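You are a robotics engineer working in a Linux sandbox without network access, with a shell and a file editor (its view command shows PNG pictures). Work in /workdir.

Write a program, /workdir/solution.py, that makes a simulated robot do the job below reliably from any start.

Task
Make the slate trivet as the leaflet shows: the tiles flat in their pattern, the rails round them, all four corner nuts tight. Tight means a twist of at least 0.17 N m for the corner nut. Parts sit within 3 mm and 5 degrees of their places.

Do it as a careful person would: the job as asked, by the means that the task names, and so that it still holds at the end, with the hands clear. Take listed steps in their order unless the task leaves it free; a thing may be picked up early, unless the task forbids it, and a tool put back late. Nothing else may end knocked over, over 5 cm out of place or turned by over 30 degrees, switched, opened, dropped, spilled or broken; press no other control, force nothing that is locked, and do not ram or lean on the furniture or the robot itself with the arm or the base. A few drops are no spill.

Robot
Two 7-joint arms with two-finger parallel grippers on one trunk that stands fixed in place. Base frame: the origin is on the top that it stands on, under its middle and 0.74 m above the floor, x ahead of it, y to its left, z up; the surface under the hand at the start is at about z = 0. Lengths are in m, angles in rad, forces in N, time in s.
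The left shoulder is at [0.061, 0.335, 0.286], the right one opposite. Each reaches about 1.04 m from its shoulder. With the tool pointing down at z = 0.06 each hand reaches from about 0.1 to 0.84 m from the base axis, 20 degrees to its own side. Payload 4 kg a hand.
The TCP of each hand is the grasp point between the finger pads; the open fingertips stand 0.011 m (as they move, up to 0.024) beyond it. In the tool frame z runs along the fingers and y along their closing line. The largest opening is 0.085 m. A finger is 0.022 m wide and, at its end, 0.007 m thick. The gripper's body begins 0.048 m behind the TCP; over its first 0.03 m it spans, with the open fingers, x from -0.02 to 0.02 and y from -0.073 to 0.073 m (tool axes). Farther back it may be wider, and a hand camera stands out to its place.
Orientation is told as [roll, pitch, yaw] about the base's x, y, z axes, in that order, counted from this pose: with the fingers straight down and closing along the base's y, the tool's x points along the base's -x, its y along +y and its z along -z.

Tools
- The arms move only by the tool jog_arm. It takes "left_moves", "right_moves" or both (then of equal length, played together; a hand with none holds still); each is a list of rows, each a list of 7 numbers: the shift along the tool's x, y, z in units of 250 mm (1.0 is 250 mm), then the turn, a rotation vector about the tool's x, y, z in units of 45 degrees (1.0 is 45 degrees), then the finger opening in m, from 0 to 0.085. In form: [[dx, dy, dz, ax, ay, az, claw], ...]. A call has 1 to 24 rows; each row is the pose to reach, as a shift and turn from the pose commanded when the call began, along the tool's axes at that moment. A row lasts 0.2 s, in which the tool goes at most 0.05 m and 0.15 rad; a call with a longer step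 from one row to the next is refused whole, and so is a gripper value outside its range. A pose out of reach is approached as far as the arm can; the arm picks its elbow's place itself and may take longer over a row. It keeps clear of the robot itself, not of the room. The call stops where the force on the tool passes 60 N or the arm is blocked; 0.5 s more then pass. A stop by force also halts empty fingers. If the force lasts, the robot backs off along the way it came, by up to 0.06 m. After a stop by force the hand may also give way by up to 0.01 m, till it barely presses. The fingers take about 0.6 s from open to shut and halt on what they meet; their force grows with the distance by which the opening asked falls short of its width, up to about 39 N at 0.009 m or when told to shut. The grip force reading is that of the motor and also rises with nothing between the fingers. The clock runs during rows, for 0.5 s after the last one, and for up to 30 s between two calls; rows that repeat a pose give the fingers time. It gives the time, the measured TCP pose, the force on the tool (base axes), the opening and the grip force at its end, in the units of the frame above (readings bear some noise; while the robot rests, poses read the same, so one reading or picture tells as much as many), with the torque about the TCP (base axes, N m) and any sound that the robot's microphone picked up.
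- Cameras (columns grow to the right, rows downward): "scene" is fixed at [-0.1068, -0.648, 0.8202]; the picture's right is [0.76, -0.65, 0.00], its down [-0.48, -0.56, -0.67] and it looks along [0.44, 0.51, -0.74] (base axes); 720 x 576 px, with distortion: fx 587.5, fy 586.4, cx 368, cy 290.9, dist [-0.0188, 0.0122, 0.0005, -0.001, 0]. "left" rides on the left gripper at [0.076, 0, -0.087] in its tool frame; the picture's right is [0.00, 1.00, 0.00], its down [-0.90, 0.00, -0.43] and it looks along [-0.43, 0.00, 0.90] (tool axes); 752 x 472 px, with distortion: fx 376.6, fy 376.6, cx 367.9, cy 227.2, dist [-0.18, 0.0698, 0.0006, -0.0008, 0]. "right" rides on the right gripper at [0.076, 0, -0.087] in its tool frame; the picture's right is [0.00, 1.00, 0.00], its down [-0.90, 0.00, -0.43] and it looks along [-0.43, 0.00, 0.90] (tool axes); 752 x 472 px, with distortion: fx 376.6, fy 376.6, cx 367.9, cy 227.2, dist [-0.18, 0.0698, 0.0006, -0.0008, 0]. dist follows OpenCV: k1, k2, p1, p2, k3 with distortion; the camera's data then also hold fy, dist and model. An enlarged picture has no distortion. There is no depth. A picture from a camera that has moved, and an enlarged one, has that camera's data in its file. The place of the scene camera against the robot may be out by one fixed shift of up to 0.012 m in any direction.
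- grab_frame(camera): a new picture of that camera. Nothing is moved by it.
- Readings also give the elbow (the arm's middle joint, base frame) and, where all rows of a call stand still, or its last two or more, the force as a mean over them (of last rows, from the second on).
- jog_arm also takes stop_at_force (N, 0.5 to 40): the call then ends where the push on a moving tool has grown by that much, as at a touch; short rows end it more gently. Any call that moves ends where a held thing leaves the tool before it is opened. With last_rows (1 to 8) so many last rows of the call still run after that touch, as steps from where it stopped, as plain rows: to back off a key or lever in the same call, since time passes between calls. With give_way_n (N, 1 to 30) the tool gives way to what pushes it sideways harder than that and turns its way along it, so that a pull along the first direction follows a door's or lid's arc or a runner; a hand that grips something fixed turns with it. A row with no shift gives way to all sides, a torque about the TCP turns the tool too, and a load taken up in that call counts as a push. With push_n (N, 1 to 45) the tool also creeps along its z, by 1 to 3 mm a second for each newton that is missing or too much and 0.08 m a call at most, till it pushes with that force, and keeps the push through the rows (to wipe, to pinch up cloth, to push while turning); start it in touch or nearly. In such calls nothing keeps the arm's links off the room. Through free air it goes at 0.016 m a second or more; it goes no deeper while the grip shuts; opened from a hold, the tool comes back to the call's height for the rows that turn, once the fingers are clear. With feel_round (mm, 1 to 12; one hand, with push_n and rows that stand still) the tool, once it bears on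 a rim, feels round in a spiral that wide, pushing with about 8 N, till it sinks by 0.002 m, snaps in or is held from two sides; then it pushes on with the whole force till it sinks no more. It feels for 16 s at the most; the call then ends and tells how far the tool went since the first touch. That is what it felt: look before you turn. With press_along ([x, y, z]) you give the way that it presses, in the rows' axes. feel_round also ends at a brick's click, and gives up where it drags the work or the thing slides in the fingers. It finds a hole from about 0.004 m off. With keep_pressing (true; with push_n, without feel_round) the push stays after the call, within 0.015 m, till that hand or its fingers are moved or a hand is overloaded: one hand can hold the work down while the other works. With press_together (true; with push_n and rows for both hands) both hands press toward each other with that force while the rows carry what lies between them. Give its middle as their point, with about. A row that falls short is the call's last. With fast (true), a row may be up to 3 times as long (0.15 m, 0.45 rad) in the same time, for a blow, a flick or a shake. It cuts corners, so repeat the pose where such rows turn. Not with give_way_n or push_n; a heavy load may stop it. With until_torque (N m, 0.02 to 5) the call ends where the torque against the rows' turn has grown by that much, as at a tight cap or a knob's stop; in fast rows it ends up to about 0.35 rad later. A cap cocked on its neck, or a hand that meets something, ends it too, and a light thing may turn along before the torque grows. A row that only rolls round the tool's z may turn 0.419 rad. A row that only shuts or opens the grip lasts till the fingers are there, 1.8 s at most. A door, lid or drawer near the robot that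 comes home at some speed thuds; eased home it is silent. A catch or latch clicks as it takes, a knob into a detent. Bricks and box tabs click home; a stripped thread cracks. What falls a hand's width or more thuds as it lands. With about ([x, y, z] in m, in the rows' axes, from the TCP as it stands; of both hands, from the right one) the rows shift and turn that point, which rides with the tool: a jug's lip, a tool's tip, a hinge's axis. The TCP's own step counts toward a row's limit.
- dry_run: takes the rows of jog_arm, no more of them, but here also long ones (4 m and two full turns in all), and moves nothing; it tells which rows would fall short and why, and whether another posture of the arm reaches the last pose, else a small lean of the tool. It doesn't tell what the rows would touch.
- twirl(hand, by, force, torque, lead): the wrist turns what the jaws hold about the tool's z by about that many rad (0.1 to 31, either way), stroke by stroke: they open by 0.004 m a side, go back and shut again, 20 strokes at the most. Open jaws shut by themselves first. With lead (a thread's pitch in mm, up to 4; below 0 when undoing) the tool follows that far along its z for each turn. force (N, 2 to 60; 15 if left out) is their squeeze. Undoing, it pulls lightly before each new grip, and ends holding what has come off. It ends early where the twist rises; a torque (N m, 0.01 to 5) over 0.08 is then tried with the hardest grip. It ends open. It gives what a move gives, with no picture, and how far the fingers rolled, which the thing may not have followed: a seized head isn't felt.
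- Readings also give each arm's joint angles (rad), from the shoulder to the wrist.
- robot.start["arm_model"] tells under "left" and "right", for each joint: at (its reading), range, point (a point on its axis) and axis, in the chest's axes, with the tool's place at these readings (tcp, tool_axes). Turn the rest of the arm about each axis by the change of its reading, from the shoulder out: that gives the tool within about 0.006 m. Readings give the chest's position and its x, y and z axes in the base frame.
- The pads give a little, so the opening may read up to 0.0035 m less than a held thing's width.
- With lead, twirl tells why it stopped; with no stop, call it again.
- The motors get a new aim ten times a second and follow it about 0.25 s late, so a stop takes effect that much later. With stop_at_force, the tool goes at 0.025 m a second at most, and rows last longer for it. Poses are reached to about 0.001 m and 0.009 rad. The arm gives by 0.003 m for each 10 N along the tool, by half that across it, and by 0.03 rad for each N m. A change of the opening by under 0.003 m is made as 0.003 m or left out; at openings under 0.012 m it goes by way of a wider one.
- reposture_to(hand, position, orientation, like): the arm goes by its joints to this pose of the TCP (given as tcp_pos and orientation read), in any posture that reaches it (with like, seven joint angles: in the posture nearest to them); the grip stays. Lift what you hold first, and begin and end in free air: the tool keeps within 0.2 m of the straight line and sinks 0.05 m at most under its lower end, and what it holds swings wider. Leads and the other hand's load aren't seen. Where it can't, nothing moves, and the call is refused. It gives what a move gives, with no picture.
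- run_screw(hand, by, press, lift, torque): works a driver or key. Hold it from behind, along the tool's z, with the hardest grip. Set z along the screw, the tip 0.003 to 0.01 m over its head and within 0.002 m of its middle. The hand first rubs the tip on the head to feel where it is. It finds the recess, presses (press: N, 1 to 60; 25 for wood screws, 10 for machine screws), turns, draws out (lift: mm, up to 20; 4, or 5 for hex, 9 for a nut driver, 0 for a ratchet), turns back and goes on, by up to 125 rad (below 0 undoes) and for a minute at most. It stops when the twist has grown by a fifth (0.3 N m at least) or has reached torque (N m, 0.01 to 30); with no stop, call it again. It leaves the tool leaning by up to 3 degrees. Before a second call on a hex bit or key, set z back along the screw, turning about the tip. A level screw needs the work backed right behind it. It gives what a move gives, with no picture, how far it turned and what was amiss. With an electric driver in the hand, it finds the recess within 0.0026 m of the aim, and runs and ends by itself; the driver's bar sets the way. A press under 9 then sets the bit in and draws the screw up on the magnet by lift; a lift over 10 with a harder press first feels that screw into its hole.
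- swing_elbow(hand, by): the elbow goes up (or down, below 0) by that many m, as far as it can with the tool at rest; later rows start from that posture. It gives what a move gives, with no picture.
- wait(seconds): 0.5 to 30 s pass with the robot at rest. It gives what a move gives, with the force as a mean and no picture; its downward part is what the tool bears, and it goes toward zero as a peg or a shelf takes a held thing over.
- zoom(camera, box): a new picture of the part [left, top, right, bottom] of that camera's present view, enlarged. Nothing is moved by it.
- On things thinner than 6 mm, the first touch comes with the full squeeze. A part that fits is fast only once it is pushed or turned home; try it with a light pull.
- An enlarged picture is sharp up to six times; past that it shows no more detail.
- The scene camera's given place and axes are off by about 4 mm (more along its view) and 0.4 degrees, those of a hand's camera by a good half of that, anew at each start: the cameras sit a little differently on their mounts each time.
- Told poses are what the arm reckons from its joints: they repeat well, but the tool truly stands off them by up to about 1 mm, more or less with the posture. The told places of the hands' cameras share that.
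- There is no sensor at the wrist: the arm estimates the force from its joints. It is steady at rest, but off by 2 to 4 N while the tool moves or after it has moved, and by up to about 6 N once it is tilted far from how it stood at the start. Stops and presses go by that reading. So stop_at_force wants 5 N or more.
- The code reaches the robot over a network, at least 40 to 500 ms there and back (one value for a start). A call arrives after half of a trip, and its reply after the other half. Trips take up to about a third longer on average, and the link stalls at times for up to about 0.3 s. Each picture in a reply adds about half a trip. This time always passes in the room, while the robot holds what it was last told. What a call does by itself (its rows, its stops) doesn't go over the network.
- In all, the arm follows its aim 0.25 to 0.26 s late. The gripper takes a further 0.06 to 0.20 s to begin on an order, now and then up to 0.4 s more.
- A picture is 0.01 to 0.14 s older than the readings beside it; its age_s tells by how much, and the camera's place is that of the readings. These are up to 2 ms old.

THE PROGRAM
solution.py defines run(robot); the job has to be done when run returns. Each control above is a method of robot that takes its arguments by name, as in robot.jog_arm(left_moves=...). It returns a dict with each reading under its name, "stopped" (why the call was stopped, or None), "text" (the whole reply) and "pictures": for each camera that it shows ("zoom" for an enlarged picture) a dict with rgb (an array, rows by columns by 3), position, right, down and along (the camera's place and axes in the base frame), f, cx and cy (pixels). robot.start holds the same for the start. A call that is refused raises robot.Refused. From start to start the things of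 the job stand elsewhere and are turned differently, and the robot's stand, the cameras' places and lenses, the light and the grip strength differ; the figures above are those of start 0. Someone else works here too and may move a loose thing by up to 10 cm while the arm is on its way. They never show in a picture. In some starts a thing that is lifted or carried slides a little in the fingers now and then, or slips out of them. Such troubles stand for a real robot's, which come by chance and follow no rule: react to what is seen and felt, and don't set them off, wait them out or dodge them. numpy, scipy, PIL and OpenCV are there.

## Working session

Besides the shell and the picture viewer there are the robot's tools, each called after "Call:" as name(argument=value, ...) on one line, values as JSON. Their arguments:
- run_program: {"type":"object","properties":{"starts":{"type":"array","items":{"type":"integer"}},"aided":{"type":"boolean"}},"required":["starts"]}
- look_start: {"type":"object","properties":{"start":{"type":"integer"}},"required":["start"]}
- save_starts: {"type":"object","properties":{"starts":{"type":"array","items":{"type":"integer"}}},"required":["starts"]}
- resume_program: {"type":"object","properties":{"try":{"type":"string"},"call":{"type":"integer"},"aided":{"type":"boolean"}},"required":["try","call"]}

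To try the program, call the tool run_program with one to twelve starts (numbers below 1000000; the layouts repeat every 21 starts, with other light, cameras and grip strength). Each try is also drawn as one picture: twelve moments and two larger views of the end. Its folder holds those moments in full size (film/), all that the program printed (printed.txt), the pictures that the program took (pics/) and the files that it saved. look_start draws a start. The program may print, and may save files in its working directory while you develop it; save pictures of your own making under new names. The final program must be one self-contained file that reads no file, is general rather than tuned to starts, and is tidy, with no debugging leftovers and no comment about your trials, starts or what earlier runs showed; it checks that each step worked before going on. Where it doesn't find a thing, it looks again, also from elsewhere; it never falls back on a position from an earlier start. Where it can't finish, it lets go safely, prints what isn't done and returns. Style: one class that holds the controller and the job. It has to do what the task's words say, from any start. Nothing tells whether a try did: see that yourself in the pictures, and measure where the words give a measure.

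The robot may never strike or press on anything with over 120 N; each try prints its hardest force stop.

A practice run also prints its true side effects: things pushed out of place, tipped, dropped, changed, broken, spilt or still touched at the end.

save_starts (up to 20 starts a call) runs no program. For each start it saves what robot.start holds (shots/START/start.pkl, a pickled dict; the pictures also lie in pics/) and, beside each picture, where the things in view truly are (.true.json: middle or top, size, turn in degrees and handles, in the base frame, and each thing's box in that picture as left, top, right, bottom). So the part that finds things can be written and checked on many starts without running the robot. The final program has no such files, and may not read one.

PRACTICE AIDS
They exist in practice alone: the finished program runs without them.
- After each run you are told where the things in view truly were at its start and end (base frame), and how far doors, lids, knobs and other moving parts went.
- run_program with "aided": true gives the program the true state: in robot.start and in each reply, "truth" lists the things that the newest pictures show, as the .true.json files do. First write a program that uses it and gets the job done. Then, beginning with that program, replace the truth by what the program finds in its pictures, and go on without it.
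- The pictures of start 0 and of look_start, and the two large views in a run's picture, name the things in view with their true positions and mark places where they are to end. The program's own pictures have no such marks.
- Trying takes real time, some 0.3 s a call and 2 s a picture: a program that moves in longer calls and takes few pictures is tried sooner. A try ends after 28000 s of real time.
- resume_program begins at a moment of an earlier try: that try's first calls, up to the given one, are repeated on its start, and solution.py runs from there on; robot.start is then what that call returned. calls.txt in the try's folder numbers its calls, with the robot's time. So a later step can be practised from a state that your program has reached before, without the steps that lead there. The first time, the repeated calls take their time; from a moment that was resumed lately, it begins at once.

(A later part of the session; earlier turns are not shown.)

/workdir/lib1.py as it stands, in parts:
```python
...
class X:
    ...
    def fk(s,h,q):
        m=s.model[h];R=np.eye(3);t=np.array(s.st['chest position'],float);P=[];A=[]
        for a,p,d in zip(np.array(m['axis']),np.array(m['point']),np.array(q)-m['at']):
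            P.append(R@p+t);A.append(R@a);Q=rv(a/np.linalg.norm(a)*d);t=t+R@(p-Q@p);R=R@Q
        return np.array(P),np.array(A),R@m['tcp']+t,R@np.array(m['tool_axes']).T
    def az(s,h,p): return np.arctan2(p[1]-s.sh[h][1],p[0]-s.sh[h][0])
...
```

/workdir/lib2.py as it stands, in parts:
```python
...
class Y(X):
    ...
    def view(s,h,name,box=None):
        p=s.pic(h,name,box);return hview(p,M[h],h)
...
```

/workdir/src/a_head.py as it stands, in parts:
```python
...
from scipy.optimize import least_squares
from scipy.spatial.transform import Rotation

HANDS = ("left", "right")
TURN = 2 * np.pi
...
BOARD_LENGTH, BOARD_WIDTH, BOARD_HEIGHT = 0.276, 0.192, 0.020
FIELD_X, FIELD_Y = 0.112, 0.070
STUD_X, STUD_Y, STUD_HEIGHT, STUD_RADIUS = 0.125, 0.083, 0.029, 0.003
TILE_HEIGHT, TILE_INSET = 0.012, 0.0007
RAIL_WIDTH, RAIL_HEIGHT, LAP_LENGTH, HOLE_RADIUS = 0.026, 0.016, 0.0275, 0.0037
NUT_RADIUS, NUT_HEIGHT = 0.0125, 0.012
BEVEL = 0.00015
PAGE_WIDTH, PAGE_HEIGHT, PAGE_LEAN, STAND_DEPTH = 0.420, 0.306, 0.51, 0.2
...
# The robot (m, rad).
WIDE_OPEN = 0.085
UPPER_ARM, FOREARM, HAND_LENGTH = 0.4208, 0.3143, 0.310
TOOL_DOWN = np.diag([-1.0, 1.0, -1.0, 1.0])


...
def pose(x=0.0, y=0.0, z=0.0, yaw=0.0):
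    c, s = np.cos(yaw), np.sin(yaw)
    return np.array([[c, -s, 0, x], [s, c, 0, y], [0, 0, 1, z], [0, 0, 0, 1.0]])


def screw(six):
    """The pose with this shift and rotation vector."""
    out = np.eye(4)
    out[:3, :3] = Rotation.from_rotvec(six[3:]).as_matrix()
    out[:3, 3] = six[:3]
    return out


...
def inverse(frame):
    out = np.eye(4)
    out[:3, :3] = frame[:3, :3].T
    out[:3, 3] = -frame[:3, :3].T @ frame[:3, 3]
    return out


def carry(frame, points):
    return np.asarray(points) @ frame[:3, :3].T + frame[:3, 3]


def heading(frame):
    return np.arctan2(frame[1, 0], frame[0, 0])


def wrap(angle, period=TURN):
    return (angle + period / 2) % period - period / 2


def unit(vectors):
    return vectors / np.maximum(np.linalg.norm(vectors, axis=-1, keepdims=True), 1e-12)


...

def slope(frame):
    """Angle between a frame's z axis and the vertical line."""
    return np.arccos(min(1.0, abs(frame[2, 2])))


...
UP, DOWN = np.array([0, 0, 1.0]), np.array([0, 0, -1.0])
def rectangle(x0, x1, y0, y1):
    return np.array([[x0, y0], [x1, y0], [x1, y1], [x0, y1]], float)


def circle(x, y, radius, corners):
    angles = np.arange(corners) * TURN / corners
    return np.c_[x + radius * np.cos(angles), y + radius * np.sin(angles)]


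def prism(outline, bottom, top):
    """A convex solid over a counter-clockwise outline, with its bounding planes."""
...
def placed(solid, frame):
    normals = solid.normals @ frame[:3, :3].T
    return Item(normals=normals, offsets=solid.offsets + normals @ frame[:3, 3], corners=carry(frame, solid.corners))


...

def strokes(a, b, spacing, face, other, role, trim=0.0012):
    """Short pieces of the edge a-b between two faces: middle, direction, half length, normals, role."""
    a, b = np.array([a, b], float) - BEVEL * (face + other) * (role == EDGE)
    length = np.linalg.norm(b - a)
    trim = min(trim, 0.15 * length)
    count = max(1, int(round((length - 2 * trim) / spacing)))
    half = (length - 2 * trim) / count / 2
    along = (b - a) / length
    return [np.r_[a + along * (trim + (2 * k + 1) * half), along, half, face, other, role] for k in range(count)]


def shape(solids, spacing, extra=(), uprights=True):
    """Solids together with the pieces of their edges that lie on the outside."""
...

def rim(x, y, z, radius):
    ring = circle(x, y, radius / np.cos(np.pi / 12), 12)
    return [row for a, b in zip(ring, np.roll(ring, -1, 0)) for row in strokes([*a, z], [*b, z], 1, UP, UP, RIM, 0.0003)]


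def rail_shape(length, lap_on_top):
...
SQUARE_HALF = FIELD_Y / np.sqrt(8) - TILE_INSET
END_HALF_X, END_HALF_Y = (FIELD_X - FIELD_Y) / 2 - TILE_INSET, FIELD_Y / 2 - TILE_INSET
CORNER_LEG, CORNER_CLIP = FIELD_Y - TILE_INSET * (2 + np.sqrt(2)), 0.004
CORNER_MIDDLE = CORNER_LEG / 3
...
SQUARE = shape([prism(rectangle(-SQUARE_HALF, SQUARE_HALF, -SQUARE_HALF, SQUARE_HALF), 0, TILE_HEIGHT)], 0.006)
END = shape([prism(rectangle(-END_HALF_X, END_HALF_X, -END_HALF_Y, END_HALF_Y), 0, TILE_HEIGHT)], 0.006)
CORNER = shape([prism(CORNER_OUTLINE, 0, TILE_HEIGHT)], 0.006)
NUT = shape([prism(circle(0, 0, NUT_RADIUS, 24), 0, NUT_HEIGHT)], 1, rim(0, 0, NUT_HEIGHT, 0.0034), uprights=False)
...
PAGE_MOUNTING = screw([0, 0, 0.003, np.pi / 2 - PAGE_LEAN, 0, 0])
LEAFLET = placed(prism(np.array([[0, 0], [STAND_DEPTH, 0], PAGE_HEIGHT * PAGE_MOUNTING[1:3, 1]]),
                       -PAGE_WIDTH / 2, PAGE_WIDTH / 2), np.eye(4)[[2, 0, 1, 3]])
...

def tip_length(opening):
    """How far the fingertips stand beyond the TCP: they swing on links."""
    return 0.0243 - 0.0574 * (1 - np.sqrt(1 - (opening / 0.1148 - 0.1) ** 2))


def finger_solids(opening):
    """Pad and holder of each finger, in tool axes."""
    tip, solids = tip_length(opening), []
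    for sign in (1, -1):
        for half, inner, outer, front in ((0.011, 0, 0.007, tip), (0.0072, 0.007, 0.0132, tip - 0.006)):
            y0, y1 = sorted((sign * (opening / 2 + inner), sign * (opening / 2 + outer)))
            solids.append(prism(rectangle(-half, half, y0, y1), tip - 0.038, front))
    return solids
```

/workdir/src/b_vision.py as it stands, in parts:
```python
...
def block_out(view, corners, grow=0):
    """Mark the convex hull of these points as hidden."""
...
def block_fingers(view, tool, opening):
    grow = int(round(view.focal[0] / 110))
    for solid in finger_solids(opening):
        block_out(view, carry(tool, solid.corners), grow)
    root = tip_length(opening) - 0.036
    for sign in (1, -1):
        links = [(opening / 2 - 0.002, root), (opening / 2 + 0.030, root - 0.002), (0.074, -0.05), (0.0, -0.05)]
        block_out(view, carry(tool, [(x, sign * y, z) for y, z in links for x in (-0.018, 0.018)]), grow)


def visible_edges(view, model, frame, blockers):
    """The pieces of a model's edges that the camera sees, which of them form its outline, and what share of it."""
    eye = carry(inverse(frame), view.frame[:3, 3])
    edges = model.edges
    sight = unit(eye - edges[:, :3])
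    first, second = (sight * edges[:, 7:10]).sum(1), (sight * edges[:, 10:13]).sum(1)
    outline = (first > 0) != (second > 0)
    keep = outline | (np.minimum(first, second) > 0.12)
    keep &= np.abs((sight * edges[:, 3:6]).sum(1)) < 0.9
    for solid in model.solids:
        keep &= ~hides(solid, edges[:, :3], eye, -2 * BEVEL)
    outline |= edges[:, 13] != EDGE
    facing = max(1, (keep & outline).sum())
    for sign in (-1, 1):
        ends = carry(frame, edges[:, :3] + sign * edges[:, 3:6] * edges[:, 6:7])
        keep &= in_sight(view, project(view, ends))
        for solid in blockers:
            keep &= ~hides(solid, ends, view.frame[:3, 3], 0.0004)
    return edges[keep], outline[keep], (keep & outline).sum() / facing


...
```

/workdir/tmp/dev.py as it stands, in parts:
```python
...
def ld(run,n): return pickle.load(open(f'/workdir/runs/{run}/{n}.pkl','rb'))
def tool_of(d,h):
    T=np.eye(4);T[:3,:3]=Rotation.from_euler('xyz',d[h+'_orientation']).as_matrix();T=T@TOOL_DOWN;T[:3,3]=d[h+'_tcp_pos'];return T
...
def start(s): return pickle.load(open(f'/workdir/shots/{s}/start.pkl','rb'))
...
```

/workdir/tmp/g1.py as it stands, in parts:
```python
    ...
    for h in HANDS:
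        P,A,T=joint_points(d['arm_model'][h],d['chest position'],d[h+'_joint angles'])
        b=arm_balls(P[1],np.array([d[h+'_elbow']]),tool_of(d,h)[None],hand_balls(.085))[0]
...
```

View /workdir/tmp/a.png

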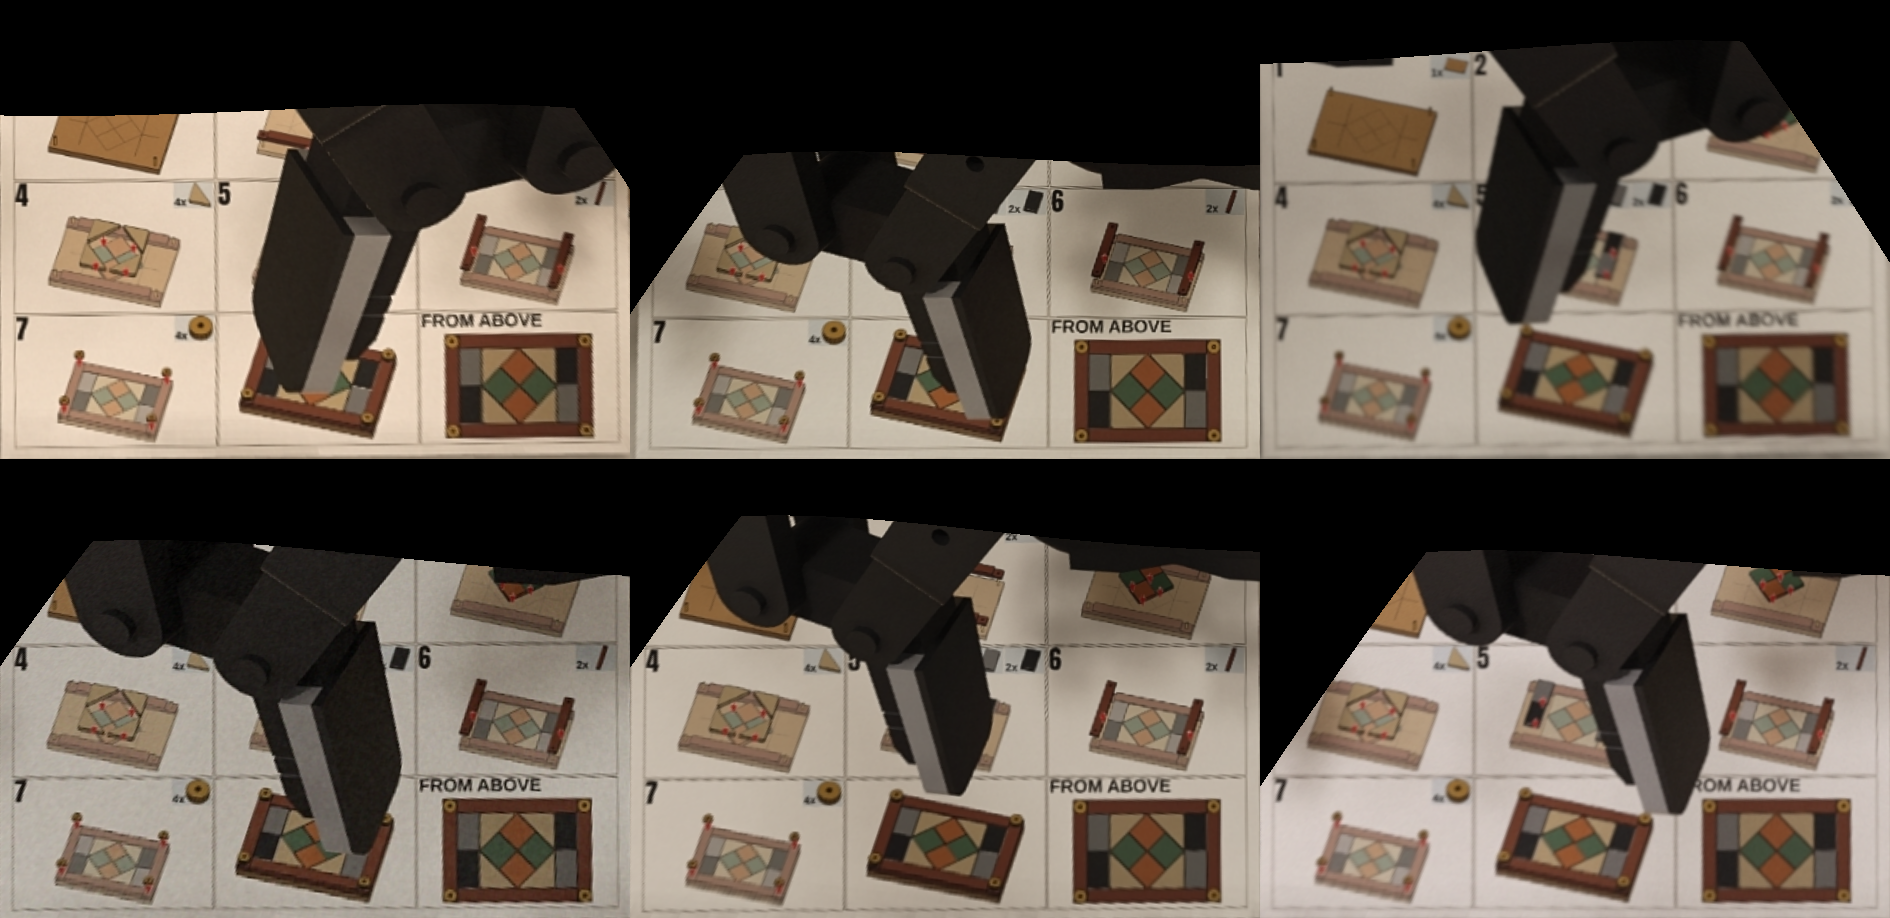

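```bash
cd /workdir; cp -r src tmp/src_old; python - <<'E'
import re
s=open('src/a_head.py').read()
s=s.replace('''from scipy.spatial.transform import Rotation
''','''from scipy.spatial import Delaunay
from scipy.spatial.distance import cdist
from scipy.spatial.transform import Rotation
''')
s=s.replace('''WIDE_OPEN = 0.085
UPPER_ARM, FOREARM, HAND_LENGTH = 0.4208, 0.3143, 0.310
TOOL_DOWN = np.diag([-1.0, 1.0, -1.0, 1.0])
''','''WIDE_OPEN, DRAG_OPENING, FINGER_HALF, HAND_LENGTH = 0.085, 0.014, 0.011, 0.310
ROW_SHIFT, ROW_TURN, ROW_ROLL, MOST_ROWS = 0.04, 0.13, 0.41, 24
ROW_UNITS = np.repeat([0.25, np.pi / 4], 3)
TOOL_DOWN = np.diag([-1.0, 1.0, -1.0, 1.0])
TRAVEL_HEIGHT = 0.062
''')
s=s.replace("NUT_RADIUS, NUT_HEIGHT = 0.0125, 0.012","NUT_RADIUS, NUT_HEIGHT, THREAD_LENGTH, THREAD_PITCH = 0.0125, 0.012, 0.006, 0.001")
s=s.replace('''def slope(frame):''','''def tilted(angle):
    """A tool that points down, tipped about its closing line toward its camera's side."""
    return TOOL_DOWN @ screw([0, 0, 0, 0, angle, 0])


def slope(frame):''')
s=s.replace('''def strokes(a, b''','''def gaps(solids, others, shifts=np.zeros((1, 3))):
    """The least gap between solids and others for each shift (below 0 if they overlap); headroom counts fourfold."""
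    least, reach = np.full(len(shifts), 0.05), np.abs(shifts).max() * 1.5 + 0.05
    for solid, other in itertools.product(solids, others):
        normals = np.vstack([other.normals, -solid.normals])
        normals = normals * np.where(np.abs(normals[:, 2:]) > 0.99, 4, 1)
        apart = (solid.corners @ normals.T).min(0) - (other.corners @ normals.T).max(0)
        if apart.max() < reach:
            least = np.minimum(least, (apart + shifts @ normals.T).max(1))
    return least


def free_ways(solid, others, shifts):
    """Along which shifts a solid slides without running into others."""
    free = np.ones(len(shifts), bool)
    for other in others:
        allowed = min(0.0, gaps([solid], [other])[0]) - 0.0002
        for share in (0.03, 0.1, 0.2, 0.35, 0.5, 0.65, 0.8, 1.0):
            free &= gaps([solid], [other], share * shifts) > allowed
    return free


def level_grid(reach, step):
    steps = np.arange(-round(reach / step), round(reach / step) + 1) * step
    return np.dstack(np.meshgrid(steps, steps, [0.0])).reshape(-1, 3)


def strokes(a, b''')
s=s.replace('''def rim(x, y''','''def joined(pieces):
    """One model out of several, each given with its pose."""
    edges, solids = [], []
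    for model, frame in pieces:
        rows = model.edges.copy()
        rows[:, :3] = carry(frame, rows[:, :3])
        for first in (3, 7, 10):
            rows[:, first:first + 3] = rows[:, first:first + 3] @ frame[:3, :3].T
        edges.append(rows)
        solids += [placed(solid, frame) for solid in model.solids]
    return Item(edges=np.vstack(edges), solids=solids)


def rim(x, y''')
old=s[s.index("LEAFLET = placed"):s.index("def tip_length")]
new='''PAGE_TOP = PAGE_HEIGHT * PAGE_MOUNTING[1:3, 1]
LEAFLET = placed(prism(np.array([[0, 0], [STAND_DEPTH, 0], PAGE_TOP + (0.004, 0), PAGE_TOP]),
                       -PAGE_WIDTH / 2, PAGE_WIDTH / 2), np.eye(4)[[2, 0, 1, 3]])
WALL = prism(rectangle(-3, 3, 0, 1), -1, 3)


def kind(model, period, width, grips, tips=0.002, tilt=0.5, release=0.0005, touches=((0, 0),)):
    """A kind of part.

    period: the turn after which it looks the same (0 for a round one); width: the opening that holds it;
    grips: x, y and yaw of the fingers on it; tips: their height over its bottom; tilt: how far the tool may lean
    when it lays the part; release: how high over its seat it is let go; touches: where fingertips can drag it.
    """
    return Item(shape=model, period=period, width=width, grips=grips, tips=tips, tilt=tilt, release=release,
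                touches=touches)


# A rail is held so that the camera looks down on the hole at one end.
CORNER_GRIP = (CORNER_LEG + CORNER_CLIP) / 4 - CORNER_MIDDLE
SQUARE_KIND = kind(SQUARE, np.pi / 2, 2 * SQUARE_HALF, [(0, 0, 0)])
END_KIND = kind(END, np.pi, 2 * END_HALF_X, [(0, 0, np.pi / 2)])
KINDS = {
    "long rail": kind(rail_shape(BOARD_LENGTH, False), np.pi, RAIL_WIDTH, [(-0.05, 0, 0)], 0.005, 0.25, 0.002,
                      [(0, 0), (0.09, 0), (-0.09, 0)]),
    "short rail": kind(rail_shape(BOARD_WIDTH, True), np.pi, RAIL_WIDTH, [(-0.01, 0, 0)], 0.008, 0.0, 0.0055,
                       [(0, 0), (0.06, 0), (-0.06, 0)]),
    "orange tile": SQUARE_KIND,
    "green tile": SQUARE_KIND,
    "beige tile": kind(CORNER, TURN, (CORNER_LEG - CORNER_CLIP) / np.sqrt(2),
                       [(CORNER_GRIP, CORNER_GRIP, yaw) for yaw in (0.75 * np.pi, -0.25 * np.pi)],
                       touches=[(-0.0025, -0.0025)]),
    "grey tile": END_KIND,
    "black tile": END_KIND,
    "nut": kind(NUT, 0.0, 0.024, [(0, 0, 0)], tilt=0.0, release=THREAD_LENGTH),
}


def leaflet_steps():
    """The leaflet's steps in their order, each with the seats of its parts in board axes."""
    corner, end, half = FIELD_Y - TILE_INSET - CORNER_MIDDLE, (FIELD_X + FIELD_Y) / 2 - 0.0005, FIELD_Y / 2
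    steps = [[("long rail", pose(0, STUD_Y))],
             [("orange tile", pose(0, half, 0, np.pi / 4))],
             [("green tile", pose(half, 0, 0, np.pi / 4))],
             [("beige tile", pose(corner, corner, 0, np.pi)), ("beige tile", pose(corner, -corner, 0, np.pi / 2))],
             [("black tile", pose(end, half)), ("grey tile", pose(end, -half))],
             [("short rail", pose(STUD_X, 0, 0, np.pi / 2))],
             [("nut", pose(STUD_X, y, RAIL_HEIGHT)) for y in (STUD_Y, -STUD_Y)]]
    return [[Item(name=name, frame=pose(yaw=turn) @ frame, laid=None, done=False)
             for turn in (0, np.pi) for name, frame in step] for step in steps]


def body(name, frame):
    return placed(KINDS[name].shape.body, frame)


def nearest_turn(name, frame, reference):
    """Of a part's poses that look the same, the one that is turned most like the reference."""
    period, turn = KINDS[name].period, heading(inverse(frame) @ reference)
    return frame @ pose(yaw=turn - wrap(turn, period) if period else turn)


def ways_to_hold(name, most_tilt):
    """Tool poses in a part's axes: one row for each way to hold it, with all its turns that look the same."""
    sort = KINDS[name]
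    turns = np.arange(0, TURN - 0.01, sort.period or TURN / 10)
    return np.array([[pose(yaw=turn) @ pose(x, y, sort.tips, yaw)
                      @ pose(-FINGER_HALF * np.sin(tilt), 0, FINGER_HALF * abs(np.sin(tilt)))
                      @ tilted(tilt) @ pose(z=-tip_length(sort.width)) for turn in turns]
                     for x, y, yaw in sort.grips for tilt in (0, 0.25, -0.25, 0.5, -0.5, 0.8, -0.8)
                     if abs(tilt) <= most_tilt])


'''
s=s.replace(old,new)
s=s.replace('''def finger_solids(opening):
    """Pad and holder of each finger, in tool axes."""''','''def finger_solids(tool, opening):
    """Pad and holder of each finger."""''')
s=s.replace("((0.011, 0, 0.007, tip)","((FINGER_HALF, 0, 0.007, tip)")
s=s.replace("solids.append(prism(rectangle(-half, half, y0, y1), tip - 0.038, front))","solids.append(placed(prism(rectangle(-half, half, y0, y1), tip - 0.038, front), tool))")
open('src/a_head.py','w').write(s)
s=open('src/b_vision.py').read()
s=s.replace('''    for solid in finger_solids(opening):
        block_out(view, carry(tool, solid.corners), grow)''','''    for solid in finger_solids(tool, opening):
        block_out(view, solid.corners, grow)''')
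s=s.replace('''def visible_edges(''','''def block_balls(view, balls):
    """Mark what these balls (x, y, z, radius) hide."""
    for *centre, radius in balls:
        away = centre - view.frame[:3, 3]
        if np.linalg.norm(away) > 1.2 * radius:
            across = unit(np.cross(away, view.frame[:3, 1]))
            ring = circle(0, 0, radius / np.sqrt(1 - radius ** 2 / (away @ away)), 12)
            block_out(view, centre + ring @ np.array([across, unit(np.cross(away, across))]))


def visible_edges(''')
open('src/b_vision.py','w').write(s)
E
cat > src/d_arm.py <<'E'
# ---------------------------------------------------------------- the arms
#
# A station tells a tool's pose as its arm sees it: bearing and distance of the wrist from the shoulder, height of
# the TCP, roll (0 with the camera on the far side), lean outward and lean sideways.

BEARING, REACH, HEIGHT, ROLL, OUTWARD, SIDEWAYS = range(6)
EASY_POSTURE = np.array([0, 0.55, 0, 1.6, 0, np.pi - 2.15, 0])
JOINT_MARGINS = np.array([[0.1, 0.1, 0.1, 0.25, 0.1, 0.1, 0.1], [0.1, 0.1, 0.1, 0.02, 0.1, 0.1, 0.1]])


def make_arm(hand, start):
    model, chest = start["arm_model"][hand], np.array(start["chest position"], float)
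    axes, points, tool = unit(np.array(model["axis"])), np.array(model["point"]), pose(*model["tcp"])
    tool[:3, :3] = Rotation.from_matrix(np.transpose(model["tool_axes"])).as_matrix()
    return Item(hand=hand, chest=chest, axes=axes, points=points, zero=np.array(model["at"]), tool=tool,
                limits=np.transpose(model["range"]) + JOINT_MARGINS * [[1], [-1]], sign=np.sign(axes[0, 2]),
                shoulder=chest + (*points[0, :2], points[1, 2]), claw=WIDE_OPEN, load=None, mishaps=[],
                mount=np.eye(4), tint=None)


def kinematics(arm, angles):
    """For stacks of joint angles: a point on each joint's axis, the axes, and the tool's pose."""
    turn, shift, points, axes = np.tile(np.eye(3), (*angles.shape[:-1], 1, 1)), arm.chest, [], []
    for axis, point, by in zip(arm.axes, arm.points, np.moveaxis(angles - arm.zero, -1, 0)[..., None, None]):
        points.append(turn @ point + shift)
        axes.append(turn @ axis)
        cross = np.array([[0, -axis[2], axis[1]], [axis[2], 0, -axis[0]], [-axis[1], axis[0], 0]])
        turn = turn @ (np.eye(3) + np.sin(by) * cross + (1 - np.cos(by)) * (cross @ cross))
        shift = points[-1] - turn @ point
    return np.stack(points, -2), np.stack(axes, -2), stacked(turn, shift) @ arm.tool


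def stacked(turns, shifts):
    frames = np.tile(np.eye(4), (*shifts.shape[:-1], 1, 1))
    frames[..., :3, :3], frames[..., :3, 3] = turns, shifts
    return frames


def shortfall(tools, goals):
    """The shifts and (small) turns that are missing from tools to goals."""
    turns = np.cross(tools[..., :3, :3], goals[..., :3, :3], axis=-2).sum(-1) / 2
    return np.concatenate([goals[..., :3, 3] - tools[..., :3, 3], turns], -1)


def follow(arm, angles, path):
    """The joint angles along a path of tool poses: the arm moves its joints as little as it can."""
    out = []
    for goals in path:
        for _ in range(2):
            points, axes, tools = kinematics(arm, angles)
            rates = np.concatenate([np.cross(axes, tools[..., None, :3, 3] - points), axes], -1)
            pull = np.linalg.solve(rates.swapaxes(-1, -2) @ rates + 1e-5 * np.eye(6), shortfall(tools, goals)[..., None])
            angles = angles + np.clip((rates @ pull)[..., 0], -0.5, 0.5)
        out.append(angles)
    return np.array(out)


def reaches(arm, angles, goals, spare=0.0):
    """Whether these joint angles reach the goals and keep this far within their limits."""
    missed = np.abs(shortfall(kinematics(arm, angles)[2], goals)).max(-1)
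    return (missed < 0.003) & ((angles > arm.limits[0] + spare) & (angles < arm.limits[1] - spare)).all(-1)


def about_vertical(angles):
    return Rotation.from_rotvec(np.outer(angles, UP))


def tools_at(arm, stations):
    bearing, reach, height, roll, outward, sideways = stations.reshape(-1, 6).T
    lean = Rotation.from_rotvec(np.c_[sideways, -outward, 0 * roll])
    turns = (about_vertical(bearing) * lean * about_vertical(np.pi + roll)).as_matrix() @ TOOL_DOWN[:3, :3]
    wrists = arm.shoulder[:2] + reach[:, None] * np.c_[np.cos(bearing), np.sin(bearing)]
    return stacked(turns, np.c_[wrists + HAND_LENGTH * turns[:, :2, 2], height]).reshape(*stations.shape[:-1], 4, 4)


def stations_of(arm, tools):
    flat = tools.reshape(-1, 4, 4)
    wrists = flat[:, :3, 3] - HAND_LENGTH * flat[:, :3, 2] - arm.shoulder
    bearing = np.arctan2(wrists[:, 1], wrists[:, 0])
    local = about_vertical(-bearing).as_matrix() @ flat[:, :3, :3]
    lean = unit(np.cross(DOWN, local[:, :, 2])) * np.arccos(np.clip(-local[:, 2:, 2], -1, 1))
    upright = Rotation.from_rotvec(-lean).as_matrix() @ local
    return np.c_[bearing, np.hypot(*wrists[:, :2].T), flat[:, 2, 3], np.arctan2(upright[:, 1, 0], upright[:, 0, 0]),
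                 -lean[:, 1], lean[:, 0]].reshape(*tools.shape[:-2], 6)


def postures(arm, stations):
    """The joint angles with which an arm, its elbow up at first, arrives at these stations."""
    angles = EASY_POSTURE + np.outer(stations[:, BEARING], np.eye(7)[0] * arm.sign)
    steps = np.linspace(stations_of(arm, kinematics(arm, angles)[2]), stations, 8)[[1, 2, 3, 4, 5, 6, 7, 7]]
    return follow(arm, angles, tools_at(arm, steps))[-1]


def leg(arm, start, end):
    """The stations, a row apart, on the straight way from one station to another."""
    probe = tools_at(arm, np.linspace(start, end, 25))
    steps = shortfall(probe[:-1], probe[1:])
    rows = 24 * max(np.linalg.norm(steps[:, :3], axis=1).max() / ROW_SHIFT,
                    np.linalg.norm(steps[:, 3:], axis=1).max() / ROW_TURN)
    return np.linspace(start, end, int(np.ceil(rows - 0.01)) + 1)[1:]


def way_length(starts, ends):
    """About how many seconds the tool takes between stations."""
    return np.abs((ends - starts) * (2.5, 5, 5, 1.5, 1.5, 1.5)).max(-1)


def beads(a, b, count, radius):
    """Balls (x, y, z, radius) strung from a to b; a and b may be stacks of points."""
    a, b = np.asarray(a, float)[..., None, :], np.asarray(b, float)[..., None, :]
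    centres = a + (b - a) * np.linspace(0, 1, count)[:, None]
    return np.concatenate([centres, np.full((*centres.shape[:-1], 1), radius)], -1)


def hand_balls(opening):
    """Balls that cover a gripper and its camera, in tool axes."""
    tip, side = tip_length(opening), opening / 2
    pairs = [(0.006, side + 0.004, tip - 0.005, 0.006), (-0.006, side + 0.004, tip - 0.005, 0.006),
             (0, side + 0.006, tip - 0.022, 0.012), (0, side + 0.016, tip - 0.052, 0.018),
             (0, 0.044 + 0.25 * side, -0.066, 0.020), (0, 0.02, -0.07, 0.026),
             (0.082, 0.014, -0.098, 0.02), (0.082, 0.036, -0.098, 0.018), (0.055, 0.028, -0.15, 0.024)]
    single = [(0, 0, -0.1, 0.044), (-0.036, 0, -0.1, 0.018)] + [(0, 0, -z, 0.048) for z in (0.14, 0.18, 0.22, 0.26)]
    return np.array(single + [(x, sign * y, z, radius) for x, y, z, radius in pairs for sign in (1, -1)])


def load_balls(name, grip):
    """Balls along the outline of a held part, in tool axes."""
    model = KINDS[name].shape
    ring = np.c_[model.outline, np.full(len(model.outline), model.top / 2)][::1 if KINDS[name].period else 6]
    points = np.vstack([np.linspace(a, b, 1 + int(np.linalg.norm(b - a) / 0.03), endpoint=False)
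                        for a, b in zip(ring, np.roll(ring, -1, 0))])
    return np.c_[carry(inverse(grip), points), np.full(len(points), model.top / 2)]


def arm_balls(arm, angles, local):
    """Balls that cover an arm at stacks of joint angles, together with balls given in tool axes."""
    points, _, tools = kinematics(arm, angles)
    centres = local[:, :3] @ tools[..., :3, :3].swapaxes(-1, -2) + tools[..., None, :3, 3]
    hand = np.concatenate([centres, np.broadcast_to(local[:, 3:], (*centres.shape[:-1], 1))], -1)
    shoulder, elbow, wrist = np.moveaxis(points[..., [1, 3, 5], :], -2, 0)
    return np.concatenate([beads(shoulder, elbow, 8, 0.058)[..., 3:, :], beads(elbow, wrist, 7, 0.054)[..., 1:, :], hand], -2)


def stand_balls(shoulders):
    """Balls that cover the columns of the arms and the mast between them."""
    columns = [beads(shoulder * (1, 1, 0), shoulder, 8, 0.054) for shoulder in shoulders]
    mast = [beads((0, 0, 0.01), (0, 0, 0.05), 2, 0.056), beads((0.04, 0, 0.095), (-0.1, 0, 0.095), 5, 0.036),
            beads((0.02, 0, 0.1), (-0.17, 0, 0.85), 22, 0.03)]
    return np.vstack(columns + mast)


def ball_gaps(balls, others):
    """How far each ball of a stack is from the nearest of the other balls."""
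    nearest = (cdist(balls[..., :3].reshape(-1, 3), others[:, :3]) - others[:, 3]).min(1)
    return nearest.reshape(balls.shape[:-1]) - balls[..., 3]


def lowest(balls):
    return (balls[..., 2] - balls[..., 3]).min(-1)
E
cat > tmp/k3.py <<'E'
exec(open('/workdir/tmp/dev.py').read())
np.set_printoptions(precision=2)
d=start(1);A={h:make_arm(h,d) for h in HANDS}
for k in range(0,20,2):
    p=ld('007_start1',f'c{k}');h=p['hand'];T=tool_of(p['state'],h);s=stations_of(A[h],T);q=np.array(p['state'][h+'_joint angles'])
    print(h,s,np.abs(tools_at(A[h],s)-T).max().round(6),postures(A[h],s[None])[0]-q,shortfall(kinematics(A[h],q)[2],T)*1000)
S=np.random.default_rng(0).uniform([-1.5,.25,.02,-3,-.3,-.3],[1.5,.74,.3,3,.3,.3],(500,6));a=A['left']
t=time.time();q=postures(a,S);ok=reaches(a,q,tools_at(a,S));print(time.time()-t,ok.mean());print(np.abs(stations_of(a,tools_at(a,S))-S).max())
t=time.time();P=leg(a,S[0],S[1]);follow(a,q[0],tools_at(a,P));print(len(P),time.time()-t)
for r in (.24,.26,.28,.3,.35,.5,.65,.7,.71,.72,.73):
    S=np.array([[0,r,z,ro,0,0] for z in (.025,.1) for ro in (0,1,2,2.5,2.8,3.1)]);q=postures(a,S);print(r,reaches(a,q,tools_at(a,S),.02).astype(int),q[0],q[3])
for s in (0,1,2,4,5,7,11,15,26):
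    d=start(s)
    for h in HANDS:
        a=make_arm(h,d);q=np.array(d[h+'_joint angles']);st=stations_of(a,tool_of(d,h));g=a.sign*q[6];st[3]=g+wrap(st[3]-g);print(s,h,st,postures(a,st[None])[0]-q)
E
python tmp/k3.py; grep -n "Refus\|refus\|limit\|longer" runs/011_start1/printed.txt | cut -c1-300; sed -n 8,16p runs/011_start1/printed.txt | cut -c1-250
```

```text
left [-0.71  0.51  0.2  -1.55  0.   -0.  ] 0.0 [ 0.05 -0.02  0.09  0.   -0.06 -0.01  0.04] [-0.28 -0.94  0.08 -0.03 -0.5  -1.41]
left [-0.67  0.45  0.1  -1.98 -0.   -0.  ] 0.0 [ 0.02 -0.01  0.03 -0.   -0.03 -0.01  0.03] [ 0.19 -0.36 -0.13 -1.16  0.52 -0.39]
left [-0.86  0.44  0.18  0.11  0.   -0.  ] 0.0 [ 0.08 -0.    0.11  0.   -0.06 -0.    0.05] [-0.04  0.29 -0.17 -0.48  0.12  0.98]
left [-0.82  0.52  0.1   1.66 -0.   -0.  ] 0.0 [ 0.05  0.01  0.08  0.   -0.07  0.02  0.05] [ 0.01 -0.14 -0.36  0.22  1.96 -0.82]
left [-0.68  0.52  0.08  2.63  0.   -0.  ] 0.0 [ 0.03  0.01  0.06  0.   -0.05  0.02  0.04] [-0.3  -0.63  0.11 -0.1  -0.21 -1.31]
right [ 0.71  0.51  0.2   1.54 -0.    0.  ] 0.0 [ 0.06 -0.02  0.1   0.   -0.06 -0.01  0.05] [-0.62 -0.08 -0.73 -2.09  1.84  0.24]
right [ 0.82  0.52  0.1   1.83 -0.   -0.  ] 0.0 [ 0.04 -0.02  0.07  0.   -0.06 -0.02  0.05] [-0.16 -0.19  0.16 -0.41  0.08  2.89]
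right [ 0.86  0.43  0.18 -0.11  0.   -0.  ] 0.0 [ 0.08 -0.    0.12  0.   -0.06  0.    0.06] [ 0.72  0.    0.06 -1.16 -0.05 -1.4 ]
right [ 0.67  0.45  0.1  -1.52 -0.   -0.  ] 0.0 [ 0.03  0.01  0.04  0.   -0.03  0.01  0.03] [-0.09  0.16 -0.1  -0.71  0.02  1.05]
right [ 0.68  0.52  0.08 -2.63 -0.   -0.  ] 0.0 [ 0.03  0.01  0.05  0.   -0.04  0.02  0.03] [-0.3   0.44 -0.46 -0.32  0.3   0.24]
0.03612017631530762 0.938
4.704570066849101e-15
42 0.01530909538269043
0.24 [0 0 0 0 0 0 1 1 1 1 1 1] [-0.01  0.53 -0.    2.53  0.01  0.08 -0.01] [ 0.15  0.54  0.2   2.53 -0.89  0.13 -1.59]
0.26 [1 1 1 1 1 1 1 1 1 1 1 1] [-0.01  0.54 -0.    2.46  0.01  0.14 -0.01] [ 0.22  0.55  0.3   2.47 -0.84  0.21 -1.63]
0.28 [1 1 1 1 1 1 1 1 1 1 1 1] [-0.01  0.56 -0.    2.4   0.01  0.19 -0.01] [ 0.27  0.57  0.36  2.41 -0.8   0.27 -1.68]
0.3 [1 1 1 1 1 1 1 1 1 1 1 1] [-0.01  0.57 -0.    2.34  0.01  0.23 -0.  ] [ 0.3   0.59  0.41  2.35 -0.77  0.33 -1.72]
0.35 [1 1 1 1 1 1 1 1 1 1 1 1] [-0.01  0.61 -0.    2.18  0.01  0.35 -0.  ] [ 0.35  0.65  0.49  2.19 -0.71  0.46 -1.8 ]
0.5 [1 1 1 1 1 1 1 1 1 1 1 1] [-0.    0.8   0.    1.66 -0.    0.68  0.  ] [ 0.35  0.86  0.58  1.68 -0.62  0.8  -1.98]
0.65 [1 1 1 1 1 1 1 1 1 1 1 1] [ 0.    1.09  0.01  0.97 -0.01  1.08  0.01] [ 0.23  1.13  0.59  0.99 -0.58  1.17 -2.2 ]
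0.7 [1 1 1 1 1 1 1 1 1 1 1 1] [ 0.    1.24  0.02  0.61 -0.02  1.29  0.01] [ 0.15  1.27  0.58  0.63 -0.56  1.34 -2.31]
0.71 [1 1 1 1 1 1 1 1 1 1 1 0] [ 0.    1.28  0.02  0.51 -0.02  1.35  0.01] [ 0.12  1.3   0.57  0.53 -0.56  1.39 -2.34]
0.72 [1 1 1 1 1 0 0 0 0 0 0 0] [ 0.    1.34  0.03  0.39 -0.02  1.42  0.01] [ 0.09  1.35  0.57  0.4  -0.56  1.45 -2.38]
0.73 [0 0 0 0 0 0 0 0 0 0 0 0] [ 0.    1.42  0.03  0.2  -0.03  1.52  0.01] [ 0.05  1.42  0.56  0.21 -0.55  1.54 -2.44]
0 left [-0.53  0.45  0.26 -2.61 -0.   -0.  ] [-0.1   0.03 -0.16 -0.    0.08  0.02 -0.07]
0 right [-0.12  0.34  0.32  3.26 -0.    0.  ] [-2.71  0.82 -2.04 -0.05 -0.56 -0.27  0.7 ]
1 left [-0.36  0.38  0.32 -2.78 -0.    0.  ] [-0.11  0.02 -0.15 -0.    0.04  0.   -0.04]
1 right [0.23 0.44 0.27 2.91 0.   0.  ] [ 0.15 -0.11  0.32  0.01 -0.19 -0.07  0.17]
2 left [-0.5   0.44  0.29 -2.64 -0.    0.  ] [-0.06  0.02 -0.1  -0.    0.04  0.01 -0.04]
2 right [ 0.1   0.4   0.31  3.04 -0.    0.  ] [ 0.28 -0.3   0.69  0.01 -0.39 -0.17  0.39]
4 left [-0.64  0.6   0.32 -2.49  0.   -0.  ] [-0.18  0.05 -0.62 -0.01  0.45  0.03 -0.18]
4 right [-0.45  0.48  0.25 -2.69 -0.    0.  ] [ 0.04  0.01  0.07  0.   -0.04  0.01  0.03]
5 left [-0.32  0.37  0.3  -2.82  0.   -0.  ] [ 0.4  -0.32  0.8   0.01 -0.4  -0.14  0.44]
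5 right [ 0.5   0.44  0.32  2.65 -0.    0.  ] [-0.01  0.   -0.02 -0.    0.01  0.   -0.01]
7 left [-0.75  0.43  0.28 -2.39 -0.    0.  ] [-0.43  0.07 -0.61 -0.02  0.23  0.02 -0.22]
7 right [ 0.18  0.31  0.35  2.96 -0.    0.  ] [-2.45  0.57 -1.84 -0.04 -0.49 -0.17  0.65]
11 left [-0.51  0.44  0.28 -2.63 -0.    0.  ] [-0.05  0.02 -0.09 -0.    0.04  0.01 -0.04]
11 right [0.16 0.42 0.31 2.98 0.   0.  ] [ 0.25 -0.23  0.58  0.01 -0.33 -0.13  0.31]
15 left [-0.47  0.42  0.25 -2.67 -0.    0.  ] [-0.03  0.01 -0.05 -0.    0.03  0.01 -0.02]
15 right [ 0.42  0.4   0.28  2.72 -0.    0.  ] [ 0.07 -0.02  0.11  0.   -0.04 -0.01  0.04]
26 left [-0.2   0.43  0.29 -2.95 -0.    0.  ] [ 0.25 -0.35  0.75  0.01 -0.48 -0.25  0.44]
26 right [ 0.47  0.42  0.26  2.68 -0.    0.  ] [-0.04  0.01 -0.06 -0.    0.03  0.01 -0.02]
    ['stopped in row 2 (left hand): the torque grew by the amount asked; the commanded pose is now the measured one']
roll 4.00 t 81.7 [0.5338, 0.1205, 0.0692] [-0.5 -0.7 -1. ] [   -0.2     0.1 -2298. ] F [-1.1, 1.1, 0.1] T [-0.36, 0.01, -0.11] open 0.0232 21.6 q [0.941, 0.93, 0.949, 1.588, -0.834, 1.075, -1.326] stopped in row 2 (left hand): the torque grew by the 
    ['left hand out of reach, approached as far as the arm can: row 7 (row 7: joint 7 at its end (1 is at the shoulder); short by 0.0 m and 0.384 rad)']
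roll -4.00 t 85.9 [0.5334, 0.12, 0.0691] [-0.4 -0.5 -0.1] [   -2.3     2.8 -1979. ] F [0.2, 0.2, 0.0] T [-0.06, 0.23, -0.18] open 0.0344 0.0 q [1.082, 1.503, 1.819, 1.593, -1.492, 1.817, -3.056] 
    ['stopped in row 3 (left hand): the torque grew by the amount asked; the commanded pose is now the measured one']
roll 4.00 t 87.4 [0.5333, 0.12, 0.069] [-0.5 -0.5  1. ] [   4.7   -3.4 1892. ] F [0.6, 1.8, 1.1] T [-0.29, 0.4, -0.02] open 0.0248 21.5 q [1.091, 1.461, 1.765, 1.595, -1.452, 1.759, -2.93] stopped in row 3 (left hand): the torque grew by the amount a
row 2 steps farther than a row can; nothing moved
    ['left hand out of reach, approached as far as the arm can: row 2 (row 2: joint 7 at its end (1 is at the shoulder); short by 0.0 m and 0.262 rad)']
roll -4.00 t 88.9 [0.5329, 0.1198, 0.0689] [-0.4 -0.2 -0.1] [   2.7   -5.2 2415.2] F [-0.2, 1.7, -0.1] T [-0.35, -0.01, -0.03] open 0.0339 0.1 q [1.08, 1.518, 1.84, 1.595, -1.508, 1.838, -3.06] 
```

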